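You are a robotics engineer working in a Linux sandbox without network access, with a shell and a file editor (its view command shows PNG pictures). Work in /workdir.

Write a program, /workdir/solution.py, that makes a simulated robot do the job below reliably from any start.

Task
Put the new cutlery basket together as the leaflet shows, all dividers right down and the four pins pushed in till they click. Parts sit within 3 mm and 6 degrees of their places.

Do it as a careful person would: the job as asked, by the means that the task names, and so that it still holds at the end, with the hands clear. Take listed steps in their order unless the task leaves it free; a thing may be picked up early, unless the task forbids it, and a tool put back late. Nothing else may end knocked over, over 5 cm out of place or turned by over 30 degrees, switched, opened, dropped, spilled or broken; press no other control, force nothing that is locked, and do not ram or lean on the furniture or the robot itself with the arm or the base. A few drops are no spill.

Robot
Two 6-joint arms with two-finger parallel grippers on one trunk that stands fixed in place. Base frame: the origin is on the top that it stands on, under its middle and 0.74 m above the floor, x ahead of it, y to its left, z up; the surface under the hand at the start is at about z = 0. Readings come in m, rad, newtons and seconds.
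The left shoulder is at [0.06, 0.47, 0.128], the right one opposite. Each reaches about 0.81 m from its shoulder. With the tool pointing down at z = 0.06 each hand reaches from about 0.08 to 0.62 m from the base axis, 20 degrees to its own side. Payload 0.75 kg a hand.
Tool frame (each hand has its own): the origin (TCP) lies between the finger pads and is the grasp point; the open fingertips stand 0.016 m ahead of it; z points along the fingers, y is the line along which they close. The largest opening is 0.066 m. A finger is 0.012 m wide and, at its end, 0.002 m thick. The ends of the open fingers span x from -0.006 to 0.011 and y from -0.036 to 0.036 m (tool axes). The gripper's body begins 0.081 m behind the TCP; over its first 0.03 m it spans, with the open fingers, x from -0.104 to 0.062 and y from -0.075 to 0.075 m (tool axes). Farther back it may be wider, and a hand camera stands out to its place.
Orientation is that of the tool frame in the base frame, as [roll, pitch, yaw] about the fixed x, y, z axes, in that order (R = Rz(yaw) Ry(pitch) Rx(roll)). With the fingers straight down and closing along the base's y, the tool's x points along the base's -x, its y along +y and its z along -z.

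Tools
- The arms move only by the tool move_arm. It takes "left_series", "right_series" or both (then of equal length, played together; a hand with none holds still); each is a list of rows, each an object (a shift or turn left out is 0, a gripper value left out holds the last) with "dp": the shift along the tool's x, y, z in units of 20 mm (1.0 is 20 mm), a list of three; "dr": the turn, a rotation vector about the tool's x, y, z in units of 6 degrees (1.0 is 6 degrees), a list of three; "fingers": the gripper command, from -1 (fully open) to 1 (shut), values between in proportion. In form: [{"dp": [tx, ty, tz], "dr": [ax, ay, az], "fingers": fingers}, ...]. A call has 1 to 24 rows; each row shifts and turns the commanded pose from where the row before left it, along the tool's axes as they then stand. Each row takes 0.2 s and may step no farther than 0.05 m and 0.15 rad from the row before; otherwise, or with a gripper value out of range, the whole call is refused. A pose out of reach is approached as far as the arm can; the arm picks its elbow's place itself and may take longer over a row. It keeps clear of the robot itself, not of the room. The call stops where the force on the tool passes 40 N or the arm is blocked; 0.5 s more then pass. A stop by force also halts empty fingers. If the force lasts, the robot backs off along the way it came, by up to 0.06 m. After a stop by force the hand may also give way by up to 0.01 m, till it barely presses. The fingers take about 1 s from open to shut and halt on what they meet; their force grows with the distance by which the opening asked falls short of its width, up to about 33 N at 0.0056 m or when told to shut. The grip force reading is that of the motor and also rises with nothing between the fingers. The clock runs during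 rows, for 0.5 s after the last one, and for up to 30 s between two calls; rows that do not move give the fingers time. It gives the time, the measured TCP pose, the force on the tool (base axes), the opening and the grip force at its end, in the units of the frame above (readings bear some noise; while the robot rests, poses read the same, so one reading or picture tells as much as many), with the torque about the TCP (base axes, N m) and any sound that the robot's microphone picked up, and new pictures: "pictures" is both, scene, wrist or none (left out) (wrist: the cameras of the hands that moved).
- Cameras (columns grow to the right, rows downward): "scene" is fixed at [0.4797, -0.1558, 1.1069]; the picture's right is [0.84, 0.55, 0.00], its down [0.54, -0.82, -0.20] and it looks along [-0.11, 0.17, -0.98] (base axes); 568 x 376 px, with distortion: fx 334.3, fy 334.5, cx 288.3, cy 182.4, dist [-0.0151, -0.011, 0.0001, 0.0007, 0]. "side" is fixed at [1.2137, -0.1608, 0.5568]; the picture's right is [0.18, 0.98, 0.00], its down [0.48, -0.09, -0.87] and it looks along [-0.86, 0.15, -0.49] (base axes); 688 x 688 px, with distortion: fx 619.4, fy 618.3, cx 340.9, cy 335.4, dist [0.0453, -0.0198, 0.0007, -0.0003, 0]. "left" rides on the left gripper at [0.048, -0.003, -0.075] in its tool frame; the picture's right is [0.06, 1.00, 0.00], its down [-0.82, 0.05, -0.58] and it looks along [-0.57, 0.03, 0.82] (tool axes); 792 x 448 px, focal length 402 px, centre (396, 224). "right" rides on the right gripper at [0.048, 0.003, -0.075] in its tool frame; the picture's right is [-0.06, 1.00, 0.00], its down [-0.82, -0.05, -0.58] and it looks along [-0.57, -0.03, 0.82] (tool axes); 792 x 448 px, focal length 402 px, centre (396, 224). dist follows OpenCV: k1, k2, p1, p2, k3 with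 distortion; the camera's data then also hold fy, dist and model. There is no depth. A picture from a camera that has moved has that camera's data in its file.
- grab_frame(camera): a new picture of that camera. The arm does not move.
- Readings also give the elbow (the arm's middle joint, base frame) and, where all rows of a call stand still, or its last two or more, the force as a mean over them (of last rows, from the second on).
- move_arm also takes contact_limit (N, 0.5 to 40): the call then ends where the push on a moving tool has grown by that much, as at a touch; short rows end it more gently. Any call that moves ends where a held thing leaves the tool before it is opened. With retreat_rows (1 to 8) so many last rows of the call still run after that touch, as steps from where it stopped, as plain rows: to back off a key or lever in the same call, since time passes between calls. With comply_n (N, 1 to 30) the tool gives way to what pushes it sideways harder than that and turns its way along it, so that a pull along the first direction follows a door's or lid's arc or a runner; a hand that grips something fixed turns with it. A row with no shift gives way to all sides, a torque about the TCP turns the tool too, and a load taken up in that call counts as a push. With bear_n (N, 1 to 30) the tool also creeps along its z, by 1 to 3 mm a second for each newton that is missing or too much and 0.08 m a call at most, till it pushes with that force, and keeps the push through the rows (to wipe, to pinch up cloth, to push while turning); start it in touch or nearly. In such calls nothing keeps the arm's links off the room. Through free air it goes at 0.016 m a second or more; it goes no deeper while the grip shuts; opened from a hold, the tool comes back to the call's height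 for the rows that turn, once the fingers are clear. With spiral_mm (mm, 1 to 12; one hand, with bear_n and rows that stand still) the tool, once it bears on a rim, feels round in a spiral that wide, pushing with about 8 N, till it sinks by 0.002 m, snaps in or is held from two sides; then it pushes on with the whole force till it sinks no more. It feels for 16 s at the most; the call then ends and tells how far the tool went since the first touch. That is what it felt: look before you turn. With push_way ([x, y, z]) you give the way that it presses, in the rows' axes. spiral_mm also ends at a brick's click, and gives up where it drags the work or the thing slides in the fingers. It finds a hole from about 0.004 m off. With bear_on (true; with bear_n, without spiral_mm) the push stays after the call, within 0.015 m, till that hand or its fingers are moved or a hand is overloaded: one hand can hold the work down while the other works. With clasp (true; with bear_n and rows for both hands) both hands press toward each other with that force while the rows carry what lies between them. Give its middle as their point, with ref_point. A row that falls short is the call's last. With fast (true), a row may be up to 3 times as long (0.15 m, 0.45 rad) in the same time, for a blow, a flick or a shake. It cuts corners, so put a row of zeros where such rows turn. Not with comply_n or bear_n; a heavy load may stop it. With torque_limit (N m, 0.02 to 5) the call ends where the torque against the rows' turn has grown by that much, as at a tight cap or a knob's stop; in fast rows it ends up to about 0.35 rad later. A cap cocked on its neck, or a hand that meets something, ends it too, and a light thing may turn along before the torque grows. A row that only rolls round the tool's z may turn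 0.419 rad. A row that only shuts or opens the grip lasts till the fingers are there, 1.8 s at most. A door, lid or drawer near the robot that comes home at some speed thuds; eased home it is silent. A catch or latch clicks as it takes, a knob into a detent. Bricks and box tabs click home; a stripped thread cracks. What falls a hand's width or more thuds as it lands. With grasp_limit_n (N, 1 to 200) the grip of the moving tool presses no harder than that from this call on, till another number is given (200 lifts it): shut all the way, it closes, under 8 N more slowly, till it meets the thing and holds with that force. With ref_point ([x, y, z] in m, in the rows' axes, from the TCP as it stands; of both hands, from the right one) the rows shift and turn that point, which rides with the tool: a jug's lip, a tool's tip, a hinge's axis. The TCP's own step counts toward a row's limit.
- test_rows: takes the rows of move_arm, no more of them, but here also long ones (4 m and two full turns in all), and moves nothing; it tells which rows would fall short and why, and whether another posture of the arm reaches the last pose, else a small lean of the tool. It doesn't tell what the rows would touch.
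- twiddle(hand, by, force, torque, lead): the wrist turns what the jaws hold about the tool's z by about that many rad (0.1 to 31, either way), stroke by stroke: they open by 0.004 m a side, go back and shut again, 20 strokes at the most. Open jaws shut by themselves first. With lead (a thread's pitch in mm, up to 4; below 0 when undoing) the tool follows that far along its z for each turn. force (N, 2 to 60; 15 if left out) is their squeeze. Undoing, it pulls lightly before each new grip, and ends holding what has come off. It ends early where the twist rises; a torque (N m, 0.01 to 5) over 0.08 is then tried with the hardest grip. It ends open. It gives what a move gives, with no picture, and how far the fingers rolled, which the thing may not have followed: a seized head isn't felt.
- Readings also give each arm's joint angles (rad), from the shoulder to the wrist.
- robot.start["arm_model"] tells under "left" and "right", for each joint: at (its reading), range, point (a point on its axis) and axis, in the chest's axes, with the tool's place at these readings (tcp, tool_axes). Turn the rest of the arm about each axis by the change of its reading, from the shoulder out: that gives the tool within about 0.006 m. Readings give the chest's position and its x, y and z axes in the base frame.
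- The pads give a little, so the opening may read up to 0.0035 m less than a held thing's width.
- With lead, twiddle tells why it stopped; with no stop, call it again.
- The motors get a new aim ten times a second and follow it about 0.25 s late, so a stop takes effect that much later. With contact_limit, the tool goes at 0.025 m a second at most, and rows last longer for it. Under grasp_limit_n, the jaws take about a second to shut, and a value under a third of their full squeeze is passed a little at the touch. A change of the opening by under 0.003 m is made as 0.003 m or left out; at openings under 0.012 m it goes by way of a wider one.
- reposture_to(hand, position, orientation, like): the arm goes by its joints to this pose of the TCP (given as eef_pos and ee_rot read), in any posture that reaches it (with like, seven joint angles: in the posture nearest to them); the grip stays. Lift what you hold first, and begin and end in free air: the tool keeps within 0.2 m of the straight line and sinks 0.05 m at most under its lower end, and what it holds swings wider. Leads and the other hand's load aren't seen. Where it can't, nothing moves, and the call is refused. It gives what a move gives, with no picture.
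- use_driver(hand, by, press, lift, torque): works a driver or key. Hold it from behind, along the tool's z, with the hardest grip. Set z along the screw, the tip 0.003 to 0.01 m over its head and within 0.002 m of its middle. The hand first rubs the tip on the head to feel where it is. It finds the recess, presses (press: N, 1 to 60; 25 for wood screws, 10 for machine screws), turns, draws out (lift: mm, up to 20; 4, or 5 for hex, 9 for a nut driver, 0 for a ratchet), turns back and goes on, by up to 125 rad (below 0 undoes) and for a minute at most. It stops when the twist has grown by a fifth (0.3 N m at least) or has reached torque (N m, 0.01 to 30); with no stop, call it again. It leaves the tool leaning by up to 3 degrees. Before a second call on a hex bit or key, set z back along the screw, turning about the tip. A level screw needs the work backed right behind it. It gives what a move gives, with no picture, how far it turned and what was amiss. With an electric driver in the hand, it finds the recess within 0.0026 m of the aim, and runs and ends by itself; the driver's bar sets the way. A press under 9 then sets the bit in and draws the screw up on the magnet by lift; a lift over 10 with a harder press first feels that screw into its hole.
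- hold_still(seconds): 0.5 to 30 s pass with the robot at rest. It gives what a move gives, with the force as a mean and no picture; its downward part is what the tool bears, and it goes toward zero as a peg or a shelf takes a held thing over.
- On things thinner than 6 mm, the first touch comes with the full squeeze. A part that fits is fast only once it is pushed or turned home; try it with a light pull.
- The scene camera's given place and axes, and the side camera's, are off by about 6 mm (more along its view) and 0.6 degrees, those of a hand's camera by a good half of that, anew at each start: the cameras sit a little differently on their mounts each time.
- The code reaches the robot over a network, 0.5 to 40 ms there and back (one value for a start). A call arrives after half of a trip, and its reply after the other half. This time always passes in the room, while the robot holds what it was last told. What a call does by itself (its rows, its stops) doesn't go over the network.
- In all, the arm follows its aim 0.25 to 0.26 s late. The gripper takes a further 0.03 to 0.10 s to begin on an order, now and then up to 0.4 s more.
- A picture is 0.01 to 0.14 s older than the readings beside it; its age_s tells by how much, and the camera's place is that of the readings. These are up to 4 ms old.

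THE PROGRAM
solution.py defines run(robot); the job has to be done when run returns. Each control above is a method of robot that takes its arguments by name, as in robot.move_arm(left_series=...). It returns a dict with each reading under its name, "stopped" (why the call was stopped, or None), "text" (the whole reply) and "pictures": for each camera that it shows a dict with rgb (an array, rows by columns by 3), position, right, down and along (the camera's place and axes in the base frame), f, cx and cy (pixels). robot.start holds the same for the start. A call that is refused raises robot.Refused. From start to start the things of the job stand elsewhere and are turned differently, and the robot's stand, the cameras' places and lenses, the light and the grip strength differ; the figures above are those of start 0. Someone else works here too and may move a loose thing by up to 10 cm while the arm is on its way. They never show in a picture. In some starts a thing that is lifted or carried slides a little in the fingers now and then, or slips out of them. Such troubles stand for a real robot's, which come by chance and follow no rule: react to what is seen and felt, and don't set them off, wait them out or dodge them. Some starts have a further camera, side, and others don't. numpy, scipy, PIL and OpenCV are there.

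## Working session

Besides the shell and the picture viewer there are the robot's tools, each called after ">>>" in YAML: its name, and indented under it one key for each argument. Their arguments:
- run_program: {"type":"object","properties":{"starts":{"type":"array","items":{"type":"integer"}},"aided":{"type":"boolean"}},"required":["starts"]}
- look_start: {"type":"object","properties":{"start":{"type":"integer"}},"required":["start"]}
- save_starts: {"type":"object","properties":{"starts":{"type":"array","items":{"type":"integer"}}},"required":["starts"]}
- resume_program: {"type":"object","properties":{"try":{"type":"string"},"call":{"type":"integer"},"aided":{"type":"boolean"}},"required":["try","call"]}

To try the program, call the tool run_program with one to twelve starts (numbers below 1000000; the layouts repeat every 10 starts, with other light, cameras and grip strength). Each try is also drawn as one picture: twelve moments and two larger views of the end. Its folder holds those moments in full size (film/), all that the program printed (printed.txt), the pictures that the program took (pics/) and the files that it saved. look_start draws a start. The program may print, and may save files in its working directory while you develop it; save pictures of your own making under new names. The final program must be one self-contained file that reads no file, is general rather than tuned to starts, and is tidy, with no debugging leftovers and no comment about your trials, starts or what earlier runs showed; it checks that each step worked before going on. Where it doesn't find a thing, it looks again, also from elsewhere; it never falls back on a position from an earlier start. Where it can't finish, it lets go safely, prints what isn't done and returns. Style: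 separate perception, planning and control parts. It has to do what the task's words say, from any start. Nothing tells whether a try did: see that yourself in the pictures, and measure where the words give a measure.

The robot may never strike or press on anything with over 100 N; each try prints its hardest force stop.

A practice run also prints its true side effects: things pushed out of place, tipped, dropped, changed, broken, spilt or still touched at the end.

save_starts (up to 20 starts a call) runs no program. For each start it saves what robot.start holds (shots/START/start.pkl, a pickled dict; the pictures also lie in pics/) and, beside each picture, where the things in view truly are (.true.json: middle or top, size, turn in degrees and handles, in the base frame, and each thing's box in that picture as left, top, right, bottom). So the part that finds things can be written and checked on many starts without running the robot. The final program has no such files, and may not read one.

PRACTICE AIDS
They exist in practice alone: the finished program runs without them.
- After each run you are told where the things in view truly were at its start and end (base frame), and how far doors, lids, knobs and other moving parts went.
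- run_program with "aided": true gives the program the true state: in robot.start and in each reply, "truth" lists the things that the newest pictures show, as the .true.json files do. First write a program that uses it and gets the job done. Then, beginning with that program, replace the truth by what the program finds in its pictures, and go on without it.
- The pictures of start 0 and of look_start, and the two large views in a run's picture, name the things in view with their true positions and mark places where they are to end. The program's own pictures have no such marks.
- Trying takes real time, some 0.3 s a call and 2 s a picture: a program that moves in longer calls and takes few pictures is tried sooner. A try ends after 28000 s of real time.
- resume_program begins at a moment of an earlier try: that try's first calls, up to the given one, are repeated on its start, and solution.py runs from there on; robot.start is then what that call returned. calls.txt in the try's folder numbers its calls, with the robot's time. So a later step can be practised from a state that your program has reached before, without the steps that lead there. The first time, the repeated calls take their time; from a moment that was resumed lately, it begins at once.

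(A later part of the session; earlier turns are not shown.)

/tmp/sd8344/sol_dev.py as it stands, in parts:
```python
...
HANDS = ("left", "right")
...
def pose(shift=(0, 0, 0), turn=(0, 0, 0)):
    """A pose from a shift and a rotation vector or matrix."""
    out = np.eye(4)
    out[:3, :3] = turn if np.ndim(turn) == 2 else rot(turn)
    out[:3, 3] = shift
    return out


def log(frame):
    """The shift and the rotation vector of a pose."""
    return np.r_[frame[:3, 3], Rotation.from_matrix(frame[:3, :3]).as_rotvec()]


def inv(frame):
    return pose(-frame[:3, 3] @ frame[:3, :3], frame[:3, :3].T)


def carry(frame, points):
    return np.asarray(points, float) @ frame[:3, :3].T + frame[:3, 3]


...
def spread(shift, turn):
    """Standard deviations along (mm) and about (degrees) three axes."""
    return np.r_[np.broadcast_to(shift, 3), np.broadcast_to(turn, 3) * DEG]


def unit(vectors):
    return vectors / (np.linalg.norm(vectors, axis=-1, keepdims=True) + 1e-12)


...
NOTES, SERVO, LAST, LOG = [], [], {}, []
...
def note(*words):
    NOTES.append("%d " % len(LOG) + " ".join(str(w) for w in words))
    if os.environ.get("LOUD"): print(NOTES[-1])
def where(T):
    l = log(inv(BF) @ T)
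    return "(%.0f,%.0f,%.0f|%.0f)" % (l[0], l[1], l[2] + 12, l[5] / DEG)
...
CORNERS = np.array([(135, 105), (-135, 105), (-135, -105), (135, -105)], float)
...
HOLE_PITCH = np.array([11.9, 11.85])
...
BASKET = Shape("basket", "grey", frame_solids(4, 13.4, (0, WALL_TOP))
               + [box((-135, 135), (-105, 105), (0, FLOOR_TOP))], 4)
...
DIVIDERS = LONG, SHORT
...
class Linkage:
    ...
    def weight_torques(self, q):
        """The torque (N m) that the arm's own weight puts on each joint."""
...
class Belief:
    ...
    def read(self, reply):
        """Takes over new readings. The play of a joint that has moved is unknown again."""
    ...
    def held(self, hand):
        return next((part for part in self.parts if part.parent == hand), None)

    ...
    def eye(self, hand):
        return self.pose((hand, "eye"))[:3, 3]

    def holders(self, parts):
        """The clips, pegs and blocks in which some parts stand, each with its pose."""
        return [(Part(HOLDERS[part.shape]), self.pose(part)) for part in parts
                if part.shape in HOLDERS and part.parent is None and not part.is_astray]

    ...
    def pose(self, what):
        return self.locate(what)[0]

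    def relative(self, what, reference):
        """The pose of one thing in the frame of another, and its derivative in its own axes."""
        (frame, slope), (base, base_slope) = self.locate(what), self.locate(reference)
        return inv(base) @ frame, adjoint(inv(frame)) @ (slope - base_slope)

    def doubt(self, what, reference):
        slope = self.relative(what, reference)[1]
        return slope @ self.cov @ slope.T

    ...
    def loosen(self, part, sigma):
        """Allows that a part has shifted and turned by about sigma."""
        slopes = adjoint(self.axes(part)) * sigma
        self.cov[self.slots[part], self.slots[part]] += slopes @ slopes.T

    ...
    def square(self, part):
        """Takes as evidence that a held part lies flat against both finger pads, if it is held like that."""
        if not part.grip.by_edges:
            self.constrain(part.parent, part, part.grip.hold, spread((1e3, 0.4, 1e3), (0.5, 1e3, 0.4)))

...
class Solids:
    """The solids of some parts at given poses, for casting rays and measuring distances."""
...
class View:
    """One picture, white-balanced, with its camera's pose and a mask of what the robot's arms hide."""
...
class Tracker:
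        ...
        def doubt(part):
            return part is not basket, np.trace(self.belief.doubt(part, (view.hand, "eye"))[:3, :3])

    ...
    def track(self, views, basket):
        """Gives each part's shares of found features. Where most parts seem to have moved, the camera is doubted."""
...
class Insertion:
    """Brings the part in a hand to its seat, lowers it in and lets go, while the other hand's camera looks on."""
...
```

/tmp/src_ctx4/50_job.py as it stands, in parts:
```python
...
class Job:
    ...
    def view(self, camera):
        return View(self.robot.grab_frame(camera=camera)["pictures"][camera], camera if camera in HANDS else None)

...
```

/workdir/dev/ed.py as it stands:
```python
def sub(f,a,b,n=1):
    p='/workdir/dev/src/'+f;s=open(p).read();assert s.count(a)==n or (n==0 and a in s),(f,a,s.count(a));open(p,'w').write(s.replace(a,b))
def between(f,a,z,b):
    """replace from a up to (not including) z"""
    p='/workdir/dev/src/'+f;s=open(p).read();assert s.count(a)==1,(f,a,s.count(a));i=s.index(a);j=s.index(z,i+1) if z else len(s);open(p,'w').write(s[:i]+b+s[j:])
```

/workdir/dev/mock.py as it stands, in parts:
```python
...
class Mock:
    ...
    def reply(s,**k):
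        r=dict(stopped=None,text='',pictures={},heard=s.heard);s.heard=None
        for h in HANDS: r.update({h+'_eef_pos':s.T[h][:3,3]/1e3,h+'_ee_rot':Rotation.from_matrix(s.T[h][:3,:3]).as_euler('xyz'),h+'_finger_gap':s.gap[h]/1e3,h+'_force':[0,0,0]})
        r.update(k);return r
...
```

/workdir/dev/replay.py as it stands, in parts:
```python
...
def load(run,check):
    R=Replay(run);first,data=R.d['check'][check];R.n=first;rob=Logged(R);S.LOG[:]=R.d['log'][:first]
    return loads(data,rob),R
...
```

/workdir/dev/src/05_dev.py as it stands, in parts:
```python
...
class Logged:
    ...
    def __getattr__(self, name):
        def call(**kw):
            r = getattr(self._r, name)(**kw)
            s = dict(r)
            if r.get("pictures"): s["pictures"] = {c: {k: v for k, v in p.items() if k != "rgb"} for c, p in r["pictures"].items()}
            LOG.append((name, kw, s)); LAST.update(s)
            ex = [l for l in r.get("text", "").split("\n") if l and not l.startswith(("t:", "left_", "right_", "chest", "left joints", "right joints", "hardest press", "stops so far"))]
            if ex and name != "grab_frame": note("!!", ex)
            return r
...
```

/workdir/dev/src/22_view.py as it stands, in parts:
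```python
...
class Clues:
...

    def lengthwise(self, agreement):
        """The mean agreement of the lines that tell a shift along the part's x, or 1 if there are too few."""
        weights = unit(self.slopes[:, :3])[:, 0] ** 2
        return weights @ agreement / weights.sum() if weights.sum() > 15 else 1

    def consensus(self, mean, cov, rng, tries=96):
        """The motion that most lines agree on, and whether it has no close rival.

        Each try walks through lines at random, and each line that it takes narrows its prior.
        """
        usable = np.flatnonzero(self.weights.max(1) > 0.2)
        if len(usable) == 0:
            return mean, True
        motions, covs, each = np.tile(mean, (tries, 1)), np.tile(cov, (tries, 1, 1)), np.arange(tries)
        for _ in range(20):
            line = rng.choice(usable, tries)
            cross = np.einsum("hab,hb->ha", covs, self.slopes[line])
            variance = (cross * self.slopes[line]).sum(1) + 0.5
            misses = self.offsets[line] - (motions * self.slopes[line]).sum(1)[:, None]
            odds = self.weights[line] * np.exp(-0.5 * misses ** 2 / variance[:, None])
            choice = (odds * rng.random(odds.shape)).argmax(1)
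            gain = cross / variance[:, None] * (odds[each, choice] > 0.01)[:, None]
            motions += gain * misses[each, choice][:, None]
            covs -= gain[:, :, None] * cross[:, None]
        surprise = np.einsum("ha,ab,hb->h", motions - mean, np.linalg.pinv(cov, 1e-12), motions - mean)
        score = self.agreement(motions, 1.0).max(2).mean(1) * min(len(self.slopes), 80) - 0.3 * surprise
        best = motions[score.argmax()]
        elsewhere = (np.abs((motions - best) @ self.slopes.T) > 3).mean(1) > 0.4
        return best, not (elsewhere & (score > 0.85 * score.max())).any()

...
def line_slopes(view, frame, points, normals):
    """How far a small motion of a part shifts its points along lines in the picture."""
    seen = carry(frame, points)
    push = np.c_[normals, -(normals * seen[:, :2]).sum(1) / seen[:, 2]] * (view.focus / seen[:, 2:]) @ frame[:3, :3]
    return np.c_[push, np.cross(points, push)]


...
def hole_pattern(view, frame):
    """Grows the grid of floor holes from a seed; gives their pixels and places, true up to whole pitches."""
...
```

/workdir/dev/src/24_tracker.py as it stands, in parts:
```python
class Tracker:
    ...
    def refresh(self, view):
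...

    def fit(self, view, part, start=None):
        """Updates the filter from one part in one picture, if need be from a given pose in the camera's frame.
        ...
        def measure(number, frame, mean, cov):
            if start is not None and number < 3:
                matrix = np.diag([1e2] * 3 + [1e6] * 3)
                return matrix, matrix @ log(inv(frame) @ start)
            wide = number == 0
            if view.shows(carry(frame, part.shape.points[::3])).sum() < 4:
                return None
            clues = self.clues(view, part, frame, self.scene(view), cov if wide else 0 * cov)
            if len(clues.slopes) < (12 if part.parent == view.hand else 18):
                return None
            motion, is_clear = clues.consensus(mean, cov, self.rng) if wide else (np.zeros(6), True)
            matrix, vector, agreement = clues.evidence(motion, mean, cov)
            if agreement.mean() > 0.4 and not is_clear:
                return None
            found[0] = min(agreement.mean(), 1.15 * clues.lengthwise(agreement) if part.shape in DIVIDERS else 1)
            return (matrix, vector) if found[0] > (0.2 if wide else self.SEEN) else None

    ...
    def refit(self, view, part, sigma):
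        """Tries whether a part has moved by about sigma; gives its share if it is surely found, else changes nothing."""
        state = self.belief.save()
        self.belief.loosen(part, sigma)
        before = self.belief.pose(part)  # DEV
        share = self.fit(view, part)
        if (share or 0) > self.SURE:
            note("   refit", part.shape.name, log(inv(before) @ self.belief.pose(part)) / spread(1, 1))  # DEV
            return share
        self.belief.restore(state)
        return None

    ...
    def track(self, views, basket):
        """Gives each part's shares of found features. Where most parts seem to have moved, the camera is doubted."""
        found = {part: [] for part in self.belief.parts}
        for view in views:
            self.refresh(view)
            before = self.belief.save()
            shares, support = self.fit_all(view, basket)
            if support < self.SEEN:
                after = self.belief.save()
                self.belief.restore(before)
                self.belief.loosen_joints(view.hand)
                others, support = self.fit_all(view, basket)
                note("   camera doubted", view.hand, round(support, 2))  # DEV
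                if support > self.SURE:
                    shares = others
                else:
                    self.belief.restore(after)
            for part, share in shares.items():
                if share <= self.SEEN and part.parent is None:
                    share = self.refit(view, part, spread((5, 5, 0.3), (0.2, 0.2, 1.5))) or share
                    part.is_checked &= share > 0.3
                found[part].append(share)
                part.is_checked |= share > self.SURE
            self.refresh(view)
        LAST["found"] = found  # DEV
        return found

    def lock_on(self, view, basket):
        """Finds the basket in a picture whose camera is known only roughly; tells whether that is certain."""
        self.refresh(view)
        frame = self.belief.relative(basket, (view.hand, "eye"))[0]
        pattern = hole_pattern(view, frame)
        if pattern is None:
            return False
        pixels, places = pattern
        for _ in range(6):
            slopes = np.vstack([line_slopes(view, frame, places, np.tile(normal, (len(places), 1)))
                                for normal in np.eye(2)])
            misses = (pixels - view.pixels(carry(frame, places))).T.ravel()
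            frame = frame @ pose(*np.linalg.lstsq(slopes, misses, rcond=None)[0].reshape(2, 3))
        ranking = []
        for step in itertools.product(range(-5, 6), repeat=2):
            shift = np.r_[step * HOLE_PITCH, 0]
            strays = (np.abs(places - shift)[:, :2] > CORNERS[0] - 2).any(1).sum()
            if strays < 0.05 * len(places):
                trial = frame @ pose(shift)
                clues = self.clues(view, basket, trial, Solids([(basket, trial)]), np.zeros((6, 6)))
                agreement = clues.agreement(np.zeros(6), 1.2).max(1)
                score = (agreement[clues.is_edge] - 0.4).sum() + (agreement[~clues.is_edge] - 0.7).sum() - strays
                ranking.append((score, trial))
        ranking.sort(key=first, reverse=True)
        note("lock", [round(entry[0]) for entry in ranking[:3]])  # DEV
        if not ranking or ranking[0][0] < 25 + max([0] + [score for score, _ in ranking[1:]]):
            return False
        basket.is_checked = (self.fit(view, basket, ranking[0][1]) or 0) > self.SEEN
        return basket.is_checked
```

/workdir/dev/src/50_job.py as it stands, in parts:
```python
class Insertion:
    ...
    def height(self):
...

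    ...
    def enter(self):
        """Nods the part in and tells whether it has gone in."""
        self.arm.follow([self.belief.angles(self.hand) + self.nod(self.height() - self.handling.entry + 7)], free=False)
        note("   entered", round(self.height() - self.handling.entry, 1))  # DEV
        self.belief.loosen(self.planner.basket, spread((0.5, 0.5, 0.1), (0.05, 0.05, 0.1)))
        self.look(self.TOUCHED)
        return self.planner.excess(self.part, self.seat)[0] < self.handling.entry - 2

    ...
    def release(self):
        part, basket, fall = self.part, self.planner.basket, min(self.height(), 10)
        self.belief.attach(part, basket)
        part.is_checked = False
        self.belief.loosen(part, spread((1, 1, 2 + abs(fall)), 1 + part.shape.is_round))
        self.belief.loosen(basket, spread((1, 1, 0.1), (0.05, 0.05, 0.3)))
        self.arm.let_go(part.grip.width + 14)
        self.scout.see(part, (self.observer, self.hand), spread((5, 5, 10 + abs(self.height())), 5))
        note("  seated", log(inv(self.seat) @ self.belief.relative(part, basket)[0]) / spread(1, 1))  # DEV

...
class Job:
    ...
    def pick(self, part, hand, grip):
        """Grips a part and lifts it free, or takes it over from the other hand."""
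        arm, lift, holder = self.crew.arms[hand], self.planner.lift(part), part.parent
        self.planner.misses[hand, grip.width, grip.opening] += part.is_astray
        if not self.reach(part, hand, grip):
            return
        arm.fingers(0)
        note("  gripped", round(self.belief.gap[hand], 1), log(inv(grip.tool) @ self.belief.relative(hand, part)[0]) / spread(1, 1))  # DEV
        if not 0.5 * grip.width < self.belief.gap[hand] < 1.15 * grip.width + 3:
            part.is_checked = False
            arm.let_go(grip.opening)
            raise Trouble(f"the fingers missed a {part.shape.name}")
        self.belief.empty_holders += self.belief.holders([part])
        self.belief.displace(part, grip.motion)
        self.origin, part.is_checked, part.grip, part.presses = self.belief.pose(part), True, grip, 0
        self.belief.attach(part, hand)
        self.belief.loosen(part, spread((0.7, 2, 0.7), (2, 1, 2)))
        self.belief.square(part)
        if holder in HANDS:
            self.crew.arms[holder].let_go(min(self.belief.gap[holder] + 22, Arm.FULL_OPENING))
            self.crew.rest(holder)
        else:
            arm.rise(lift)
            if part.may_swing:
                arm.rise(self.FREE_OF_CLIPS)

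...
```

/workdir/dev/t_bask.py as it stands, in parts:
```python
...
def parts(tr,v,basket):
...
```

```bash
cd /workdir/dev; python3 - <<'E'
from ed import *
between('22_view.py','''    def lengthwise(self, agreement):''','''    def consensus(self, mean''','''    def weakest(self, agreement):
        """The agreement of the edges that tell a shift along the part's x or y, whichever is less, if there are enough.

        Long edges and a grid of holes agree with a wrong place as well.
        """
        weights = (unit(self.slopes[:, :3])[:, :2] ** 2 * self.is_edge[:, None]).T
        return min([(row @ agreement + 5) / (row.sum() + 5) for row in weights if row.sum() > 18], default=1)

''')
sub('22_view.py','''        score = self.agreement(motions, 1.0).max(2).mean(1) * min(len(self.slopes), 80) - 0.3 * surprise
        best = motions[score.argmax()]
        elsewhere = (np.abs((motions - best) @ self.slopes.T) > 3).mean(1) > 0.4
        return best, not (elsewhere & (score > 0.85 * score.max())).any()''','''        votes = np.where(self.is_edge, 1, 40 / max((~self.is_edge).sum(), 40))
        score = self.agreement(motions, 1.0).max(2) @ votes * min(1, 80 / votes.sum()) - 0.3 * surprise
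        best = score.argmax()
        elsewhere = (np.abs((motions - motions[best]) @ self.slopes.T) > 3).mean(1) > 0.4
        return motions[best], not (elsewhere & (score > 0.85 * score[best]) & (surprise < surprise[best] + 12)).any()''')
sub('24_tracker.py','''1.15 * clues.lengthwise(agreement) if part.shape in DIVIDERS else 1)''','''1.2 * clues.weakest(agreement) if part.shape in (BASKET, *DIVIDERS) else 1)''')
sub('24_tracker.py','''        share = self.fit(view, part)
        if (share or 0) > self.SURE:''','''        share = self.fit(view, part, self.by_holes(view, part, 1) if part.shape is BASKET else None)
        if (share or 0) > self.SURE:''')
between('24_tracker.py','''            for part, share in shares.items():
                if share <= self.SEEN and part.parent is None:''','''            self.refresh(view)
        LAST''','''            for part, share in {basket: None, **shares}.items():
                if (share or 0) <= self.SEEN and part.parent is None:
                    share = self.refit(view, part, spread((5, 5, 0.3), (0.2, 0.2, 1.5))) or share
                if share is not None:
                    found[part].append(share)
                    part.is_checked = share > self.SURE or (part.is_checked and (share > 0.3 or part.parent is not None))
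''')
between('24_tracker.py','''    def lock_on(self, view, basket):''',None,'''    def by_holes(self, view, basket, reach):
        """The basket's pose in a camera's frame, sought up to so many holes off; None unless it is certain."""
        frame = self.belief.relative(basket, (view.hand, "eye"))[0]
        pattern = hole_pattern(view, frame)
        if pattern is None:
            return None
        pixels, places = pattern
        for _ in range(6):
            slopes = np.vstack([line_slopes(view, frame, places, np.tile(normal, (len(places), 1)))
                                for normal in np.eye(2)])
            misses = (pixels - view.pixels(carry(frame, places))).T.ravel()
            frame = frame @ pose(*np.linalg.lstsq(slopes, misses, rcond=None)[0].reshape(2, 3))
        built = [(part, self.belief.relative(part, basket)[0]) for part in self.belief.parts if part.parent or part is basket]
        ranking = []
        for step in itertools.product(range(-reach, reach + 1), repeat=2):
            shift = np.r_[step * HOLE_PITCH, 0]
            strays = (np.abs(places - shift)[:, :2] > CORNERS[0] - 2).any(1).sum()
            if strays < 0.05 * len(places):
                trial = frame @ pose(shift)
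                clues = self.clues(view, basket, trial, Solids([(part, trial @ at) for part, at in built]), np.zeros((6, 6)))
                agreement = clues.agreement(np.zeros(6), 1.2).max(1)
                score = (agreement[clues.is_edge] - 0.4).sum() + (agreement[~clues.is_edge] - 0.7).sum() - strays
                ranking.append((score, trial))
        ranking.sort(key=first, reverse=True)
        note("lock", [round(entry[0]) for entry in ranking[:3]])  # DEV
        if ranking and ranking[0][0] > 20 + max([0] + [score for score, _ in ranking[1:]]):
            return ranking[0][1]
        return None

    def lock_on(self, view, basket):
        """Finds the basket in a picture whose camera is known only roughly; tells whether that is certain."""
        self.refresh(view)
        start = self.by_holes(view, basket, 5)
        basket.is_checked = start is not None and (self.fit(view, basket, start) or 0) > self.SEEN
        return basket.is_checked
''')
sub('50_job.py','''        self.belief.empty_holders += self.belief.holders([part])
''','''        self.belief.empty_holders += self.belief.holders([part])
''')
sub('50_job.py','''        self.belief.square(part)
        if holder in HANDS:''','''        self.belief.square(part)
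        if holder is self.planner.basket:
            self.belief.loosen(holder, DRAGGED)
        if holder in HANDS:''')
sub('50_job.py','''        self.belief.loosen(self.planner.basket, spread((0.5, 0.5, 0.1), (0.05, 0.05, 0.1)))
''','''        self.belief.loosen(self.planner.basket, DRAGGED if self.height() > self.handling.entry - 3 else NUDGED / 2)
''')
sub('50_job.py','''self.belief.loosen(basket, spread((1, 1, 0.1), (0.05, 0.05, 0.3)))''','''self.belief.loosen(basket, NUDGED)''',2)
s=open('src/50_job.py').read()
open('src/50_job.py','w').write('''# How far the basket may slide on the board when a part touches it, and when one pulls at it.
NUDGED, DRAGGED = spread((1, 1, 0.1), (0.05, 0.05, 0.3)), spread((2.5, 2.5, 0.1), (0.05, 0.05, 1))


'''+s)
E
LOUD= python3 t_bask.py 025_start105 52 81 2>&1 | cut -c1-150 | tail -n 6
```

```text
3 [-3.9 -4.1 12.1 -0.1] | r all 0.89 holes 29:1.00 x 50:0.87 y 10:0.70
6 [-3.9 -4.  12.1 -0.1]
13 [-4.  -4.3 12.  -0.1] | l all 0.88 holes 0:nan x 109:0.87 y 69:0.92 | r all 0.98 holes 91:0.99 x 0:0.00 y 42:0.96
replay diverged at 17 grab_frame move_arm
```

```bash
cd /workdir/dev; LOUD= python3 t_bask.py 025_start105 93 81 2>&1 | cut -c1-150 | tail -n 6; cat > /tmp/t.py <<'E'
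import sys;sys.path.insert(0,'/workdir/dev')
from t_bask import *
for loosen in (0,1):
  job,R=load('025_start105',109);b=job.belief;B=job.planner.basket;tr=job.scout.tracker
  if loosen: b.loosen(B,DRAGGED)
  part=b.held('left');views=[]
  for i in range(57,94):
    n,k,r=R.d['log'][i]
    if n!='grab_frame': b.read(r);continue
    v=View(R.reply(i)['pictures'][k['camera']],k['camera']);views.append(v)
    if len(views)==2:
        b.loosen(part,Insertion.CARRIED);b.square(part);f=tr.track(views,B);s='%d %s %s %s'%(i+1,np.round(toB(b.pose(B))[[0,1,2,5]],1),np.round(f[part],2),np.round(b.relative(part,B)[0][:3,3],1))
        for v in views:
            r=parts(tr,v,B)
            if r: s+=' | %s h%d:%.2f x%d:%.2f y%d:%.2f'%(v.hand[0],*r[1:])
        print(s);views=[]
E
LOUD= python3 /tmp/t.py | cut -c1-170
```

```text
47 [-3.9 -4.4 11.8 -0.1] | l all 0.93 holes 178:0.97 x 21:0.89 y 40:0.78
51 [-3.9 -4.4 11.7 -0.1] | l all 0.94 holes 93:0.95 x 0:0.88 y 0:0.00
62 [-4.5 -4.5 11.8  0.3] | r all 0.36 holes 120:0.40 x 62:0.24 y 0:0.00 | l all 0.90 holes 130:0.91 x 0:0.00 y 46:0.87
replay diverged at 69 grab_frame move_arm
62 [-4.  -4.4 11.7 -0.1] [0.85 0.44] [  2.5 -52.3 107.4] | r h119:0.40 x63:0.16 y0:0.00 | l h133:0.88 x0:0.00 y47:0.87
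71 [-3.8 -7.8 15.  -0.2] [0.87 0.61] [ -1.3 -49.5  86.5] | r h135:0.98 x55:0.93 y3:0.56 | l h127:0.95 x0:0.00 y37:0.87
80 [-3.8 -7.7 15.2 -0.1] [0.84 0.64] [ -1.7 -48.2  85.2] | r h116:0.98 x57:0.95 y5:0.68 | l h126:0.95 x0:0.00 y37:0.87
83 [-3.9 -7.7 15.2 -0.1] [0.84 0.66] [ -3.5 -48.1  94.4] | r h138:0.97 x54:0.98 y1:0.80 | l h126:0.96 x0:0.00 y44:0.89
90 [-3.8 -7.7 15.3 -0.1] [0.85 0.6 ] [ -0.6 -41.   91.1] | r h117:0.99 x54:0.94 y2:0.67 | l h126:0.95 x0:0.00 y41:0.86
93 [-4.  -7.9 15.3 -0.2] [0.89 0.69] [  0.  -39.   72.6] | r h95:0.93 x71:0.83 y37:0.85 | l h115:0.92 x0:0.00 y25:0.85
62 [-4.5 -4.6 11.8  0.2] [0.86 0.46] [  3.  -52.5 107.2] | r h120:0.39 x63:0.23 y0:0.00 | l h133:0.91 x0:0.00 y46:0.87
71 [-5.4 -7.6 12.8  0.2] [0.87 0.65] [ -0.7 -48.7  86.6] | r h136:0.94 x53:0.88 y3:0.59 | l h126:0.93 x0:0.00 y36:0.86
80 [-5.1 -7.7 13.2  0.2] [0.82 0.59] [ -1.  -47.3  85.4] | r h116:0.96 x56:0.92 y5:0.71 | l h125:0.94 x0:0.00 y36:0.86
83 [-5.  -7.7 13.3  0.2] [0.83 0.65] [ -2.7 -47.3  94.4] | r h138:0.95 x55:0.94 y1:0.77 | l h125:0.95 x0:0.00 y43:0.87
90 [-4.9 -7.7 13.5  0.2] [0.85 0.57] [ -0.2 -40.4  91.1] | r h119:0.97 x54:0.92 y2:0.52 | l h125:0.95 x0:0.00 y40:0.88
93 [-4.8 -7.6 13.5  0.2] [0.89 0.69] [  0.3 -38.6  72.4] | r h97:0.92 x74:0.82 y37:0.80 | l h114:0.91 x0:0.00 y25:0.86
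```

```bash
cd /workdir/dev; cat > /tmp/t.py <<'E'
import sys;sys.path.insert(0,'/workdir/dev')
from t_bask import *
job,R=load('025_start105',109);b=job.belief;B=job.planner.basket;tr=job.scout.tracker
for i in range(57,62):
    n,k,r=R.d['log'][i]
    if n!='grab_frame': b.read(r);continue
    if k['camera']!='right': continue
    v=View(R.reply(i)['pictures']['right'],'right');tr.refresh(v)
    T=b.relative(B,('right','eye'))[0];C=b.doubt(('right','eye'),B);print('q',b.q['right'],'load',b.links['right'].weight_torques(b.q['right']))
    print('sigma eye',np.sqrt(np.diag(C))/spread(1,1))
    px,pl=hole_pattern(v,T);F=T
    for _ in range(6):
        sl=np.vstack([line_slopes(v,F,pl,np.tile(n,(len(pl),1))) for n in np.eye(2)]);F=F@pose(*np.linalg.lstsq(sl,(px-v.pixels(carry(F,pl))).T.ravel(),rcond=None)[0].reshape(2,3))
    for s in itertools.product((-1,0,1),repeat=2):
        G=F@pose(np.r_[s*HOLE_PITCH,0]);e=log(T@inv(G));m=e@np.linalg.solve(C,e)
        if m<400: print(s,e/spread(1,1),round(m))
    os.environ['LOUD']='1';tr.by_holes(v,B,1)
    for nm in ('offset','give','lash','play'): print(nm,b.values['right',nm]*1e3,np.sqrt(np.diag(b.cov)[b.slots['right',nm]])*1e3)
E
LOUD= python3 /tmp/t.py | cut -c1-170
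```

```text
q [ 1.05 -0.07  1.58 -0.1   1.21  0.28] load [ 0.    4.73  3.96  0.07  0.29 -0.  ]
sigma eye [0.93 0.92 0.85 0.23 0.19 0.22]
(0, -1) [-0.21  3.73  5.61  2.01 -0.08 -0.13] 374
57 lock [104, 101, 41]
offset [ 11.11  10.19 -18.6  -28.58 -12.03  19.12] [ 1.79  5.9  11.05  1.43  3.39  3.88]
give [ 0.   -0.36  0.41  0.11 -0.25 -0.  ] [3.   0.34 2.65 2.95 2.94 3.  ]
lash [ 0.    0.46 -0.74  0.39 -1.16 -0.  ] [5.   4.9  4.92 1.85 1.52 5.  ]
play [-0.  0. -0.  0.  0. -0.] [1.53 1.53 1.53 2.52 2.02 2.52]
```

```bash
cd /workdir; wc -l dev/src/*.py
```

```text
    90 dev/src/00_head.py
    73 dev/src/05_dev.py
   185 dev/src/10_models.py
   265 dev/src/20_belief.py
   303 dev/src/22_view.py
   159 dev/src/24_tracker.py
   218 dev/src/26_search.py
   459 dev/src/30_plan.py
   206 dev/src/40_control.py
   239 dev/src/45_scout.py
   395 dev/src/50_job.py
  2592 total
025: observer (right) camera pose was several mm off, its basket fit ambiguous (no y edges) -> later hole-lattice alias -> divider lowered 12 mm beside guides. (NOT a shifted basket.) Fix: edge share per direction, balanced consensus, by_holes in refit, re-observe.
```

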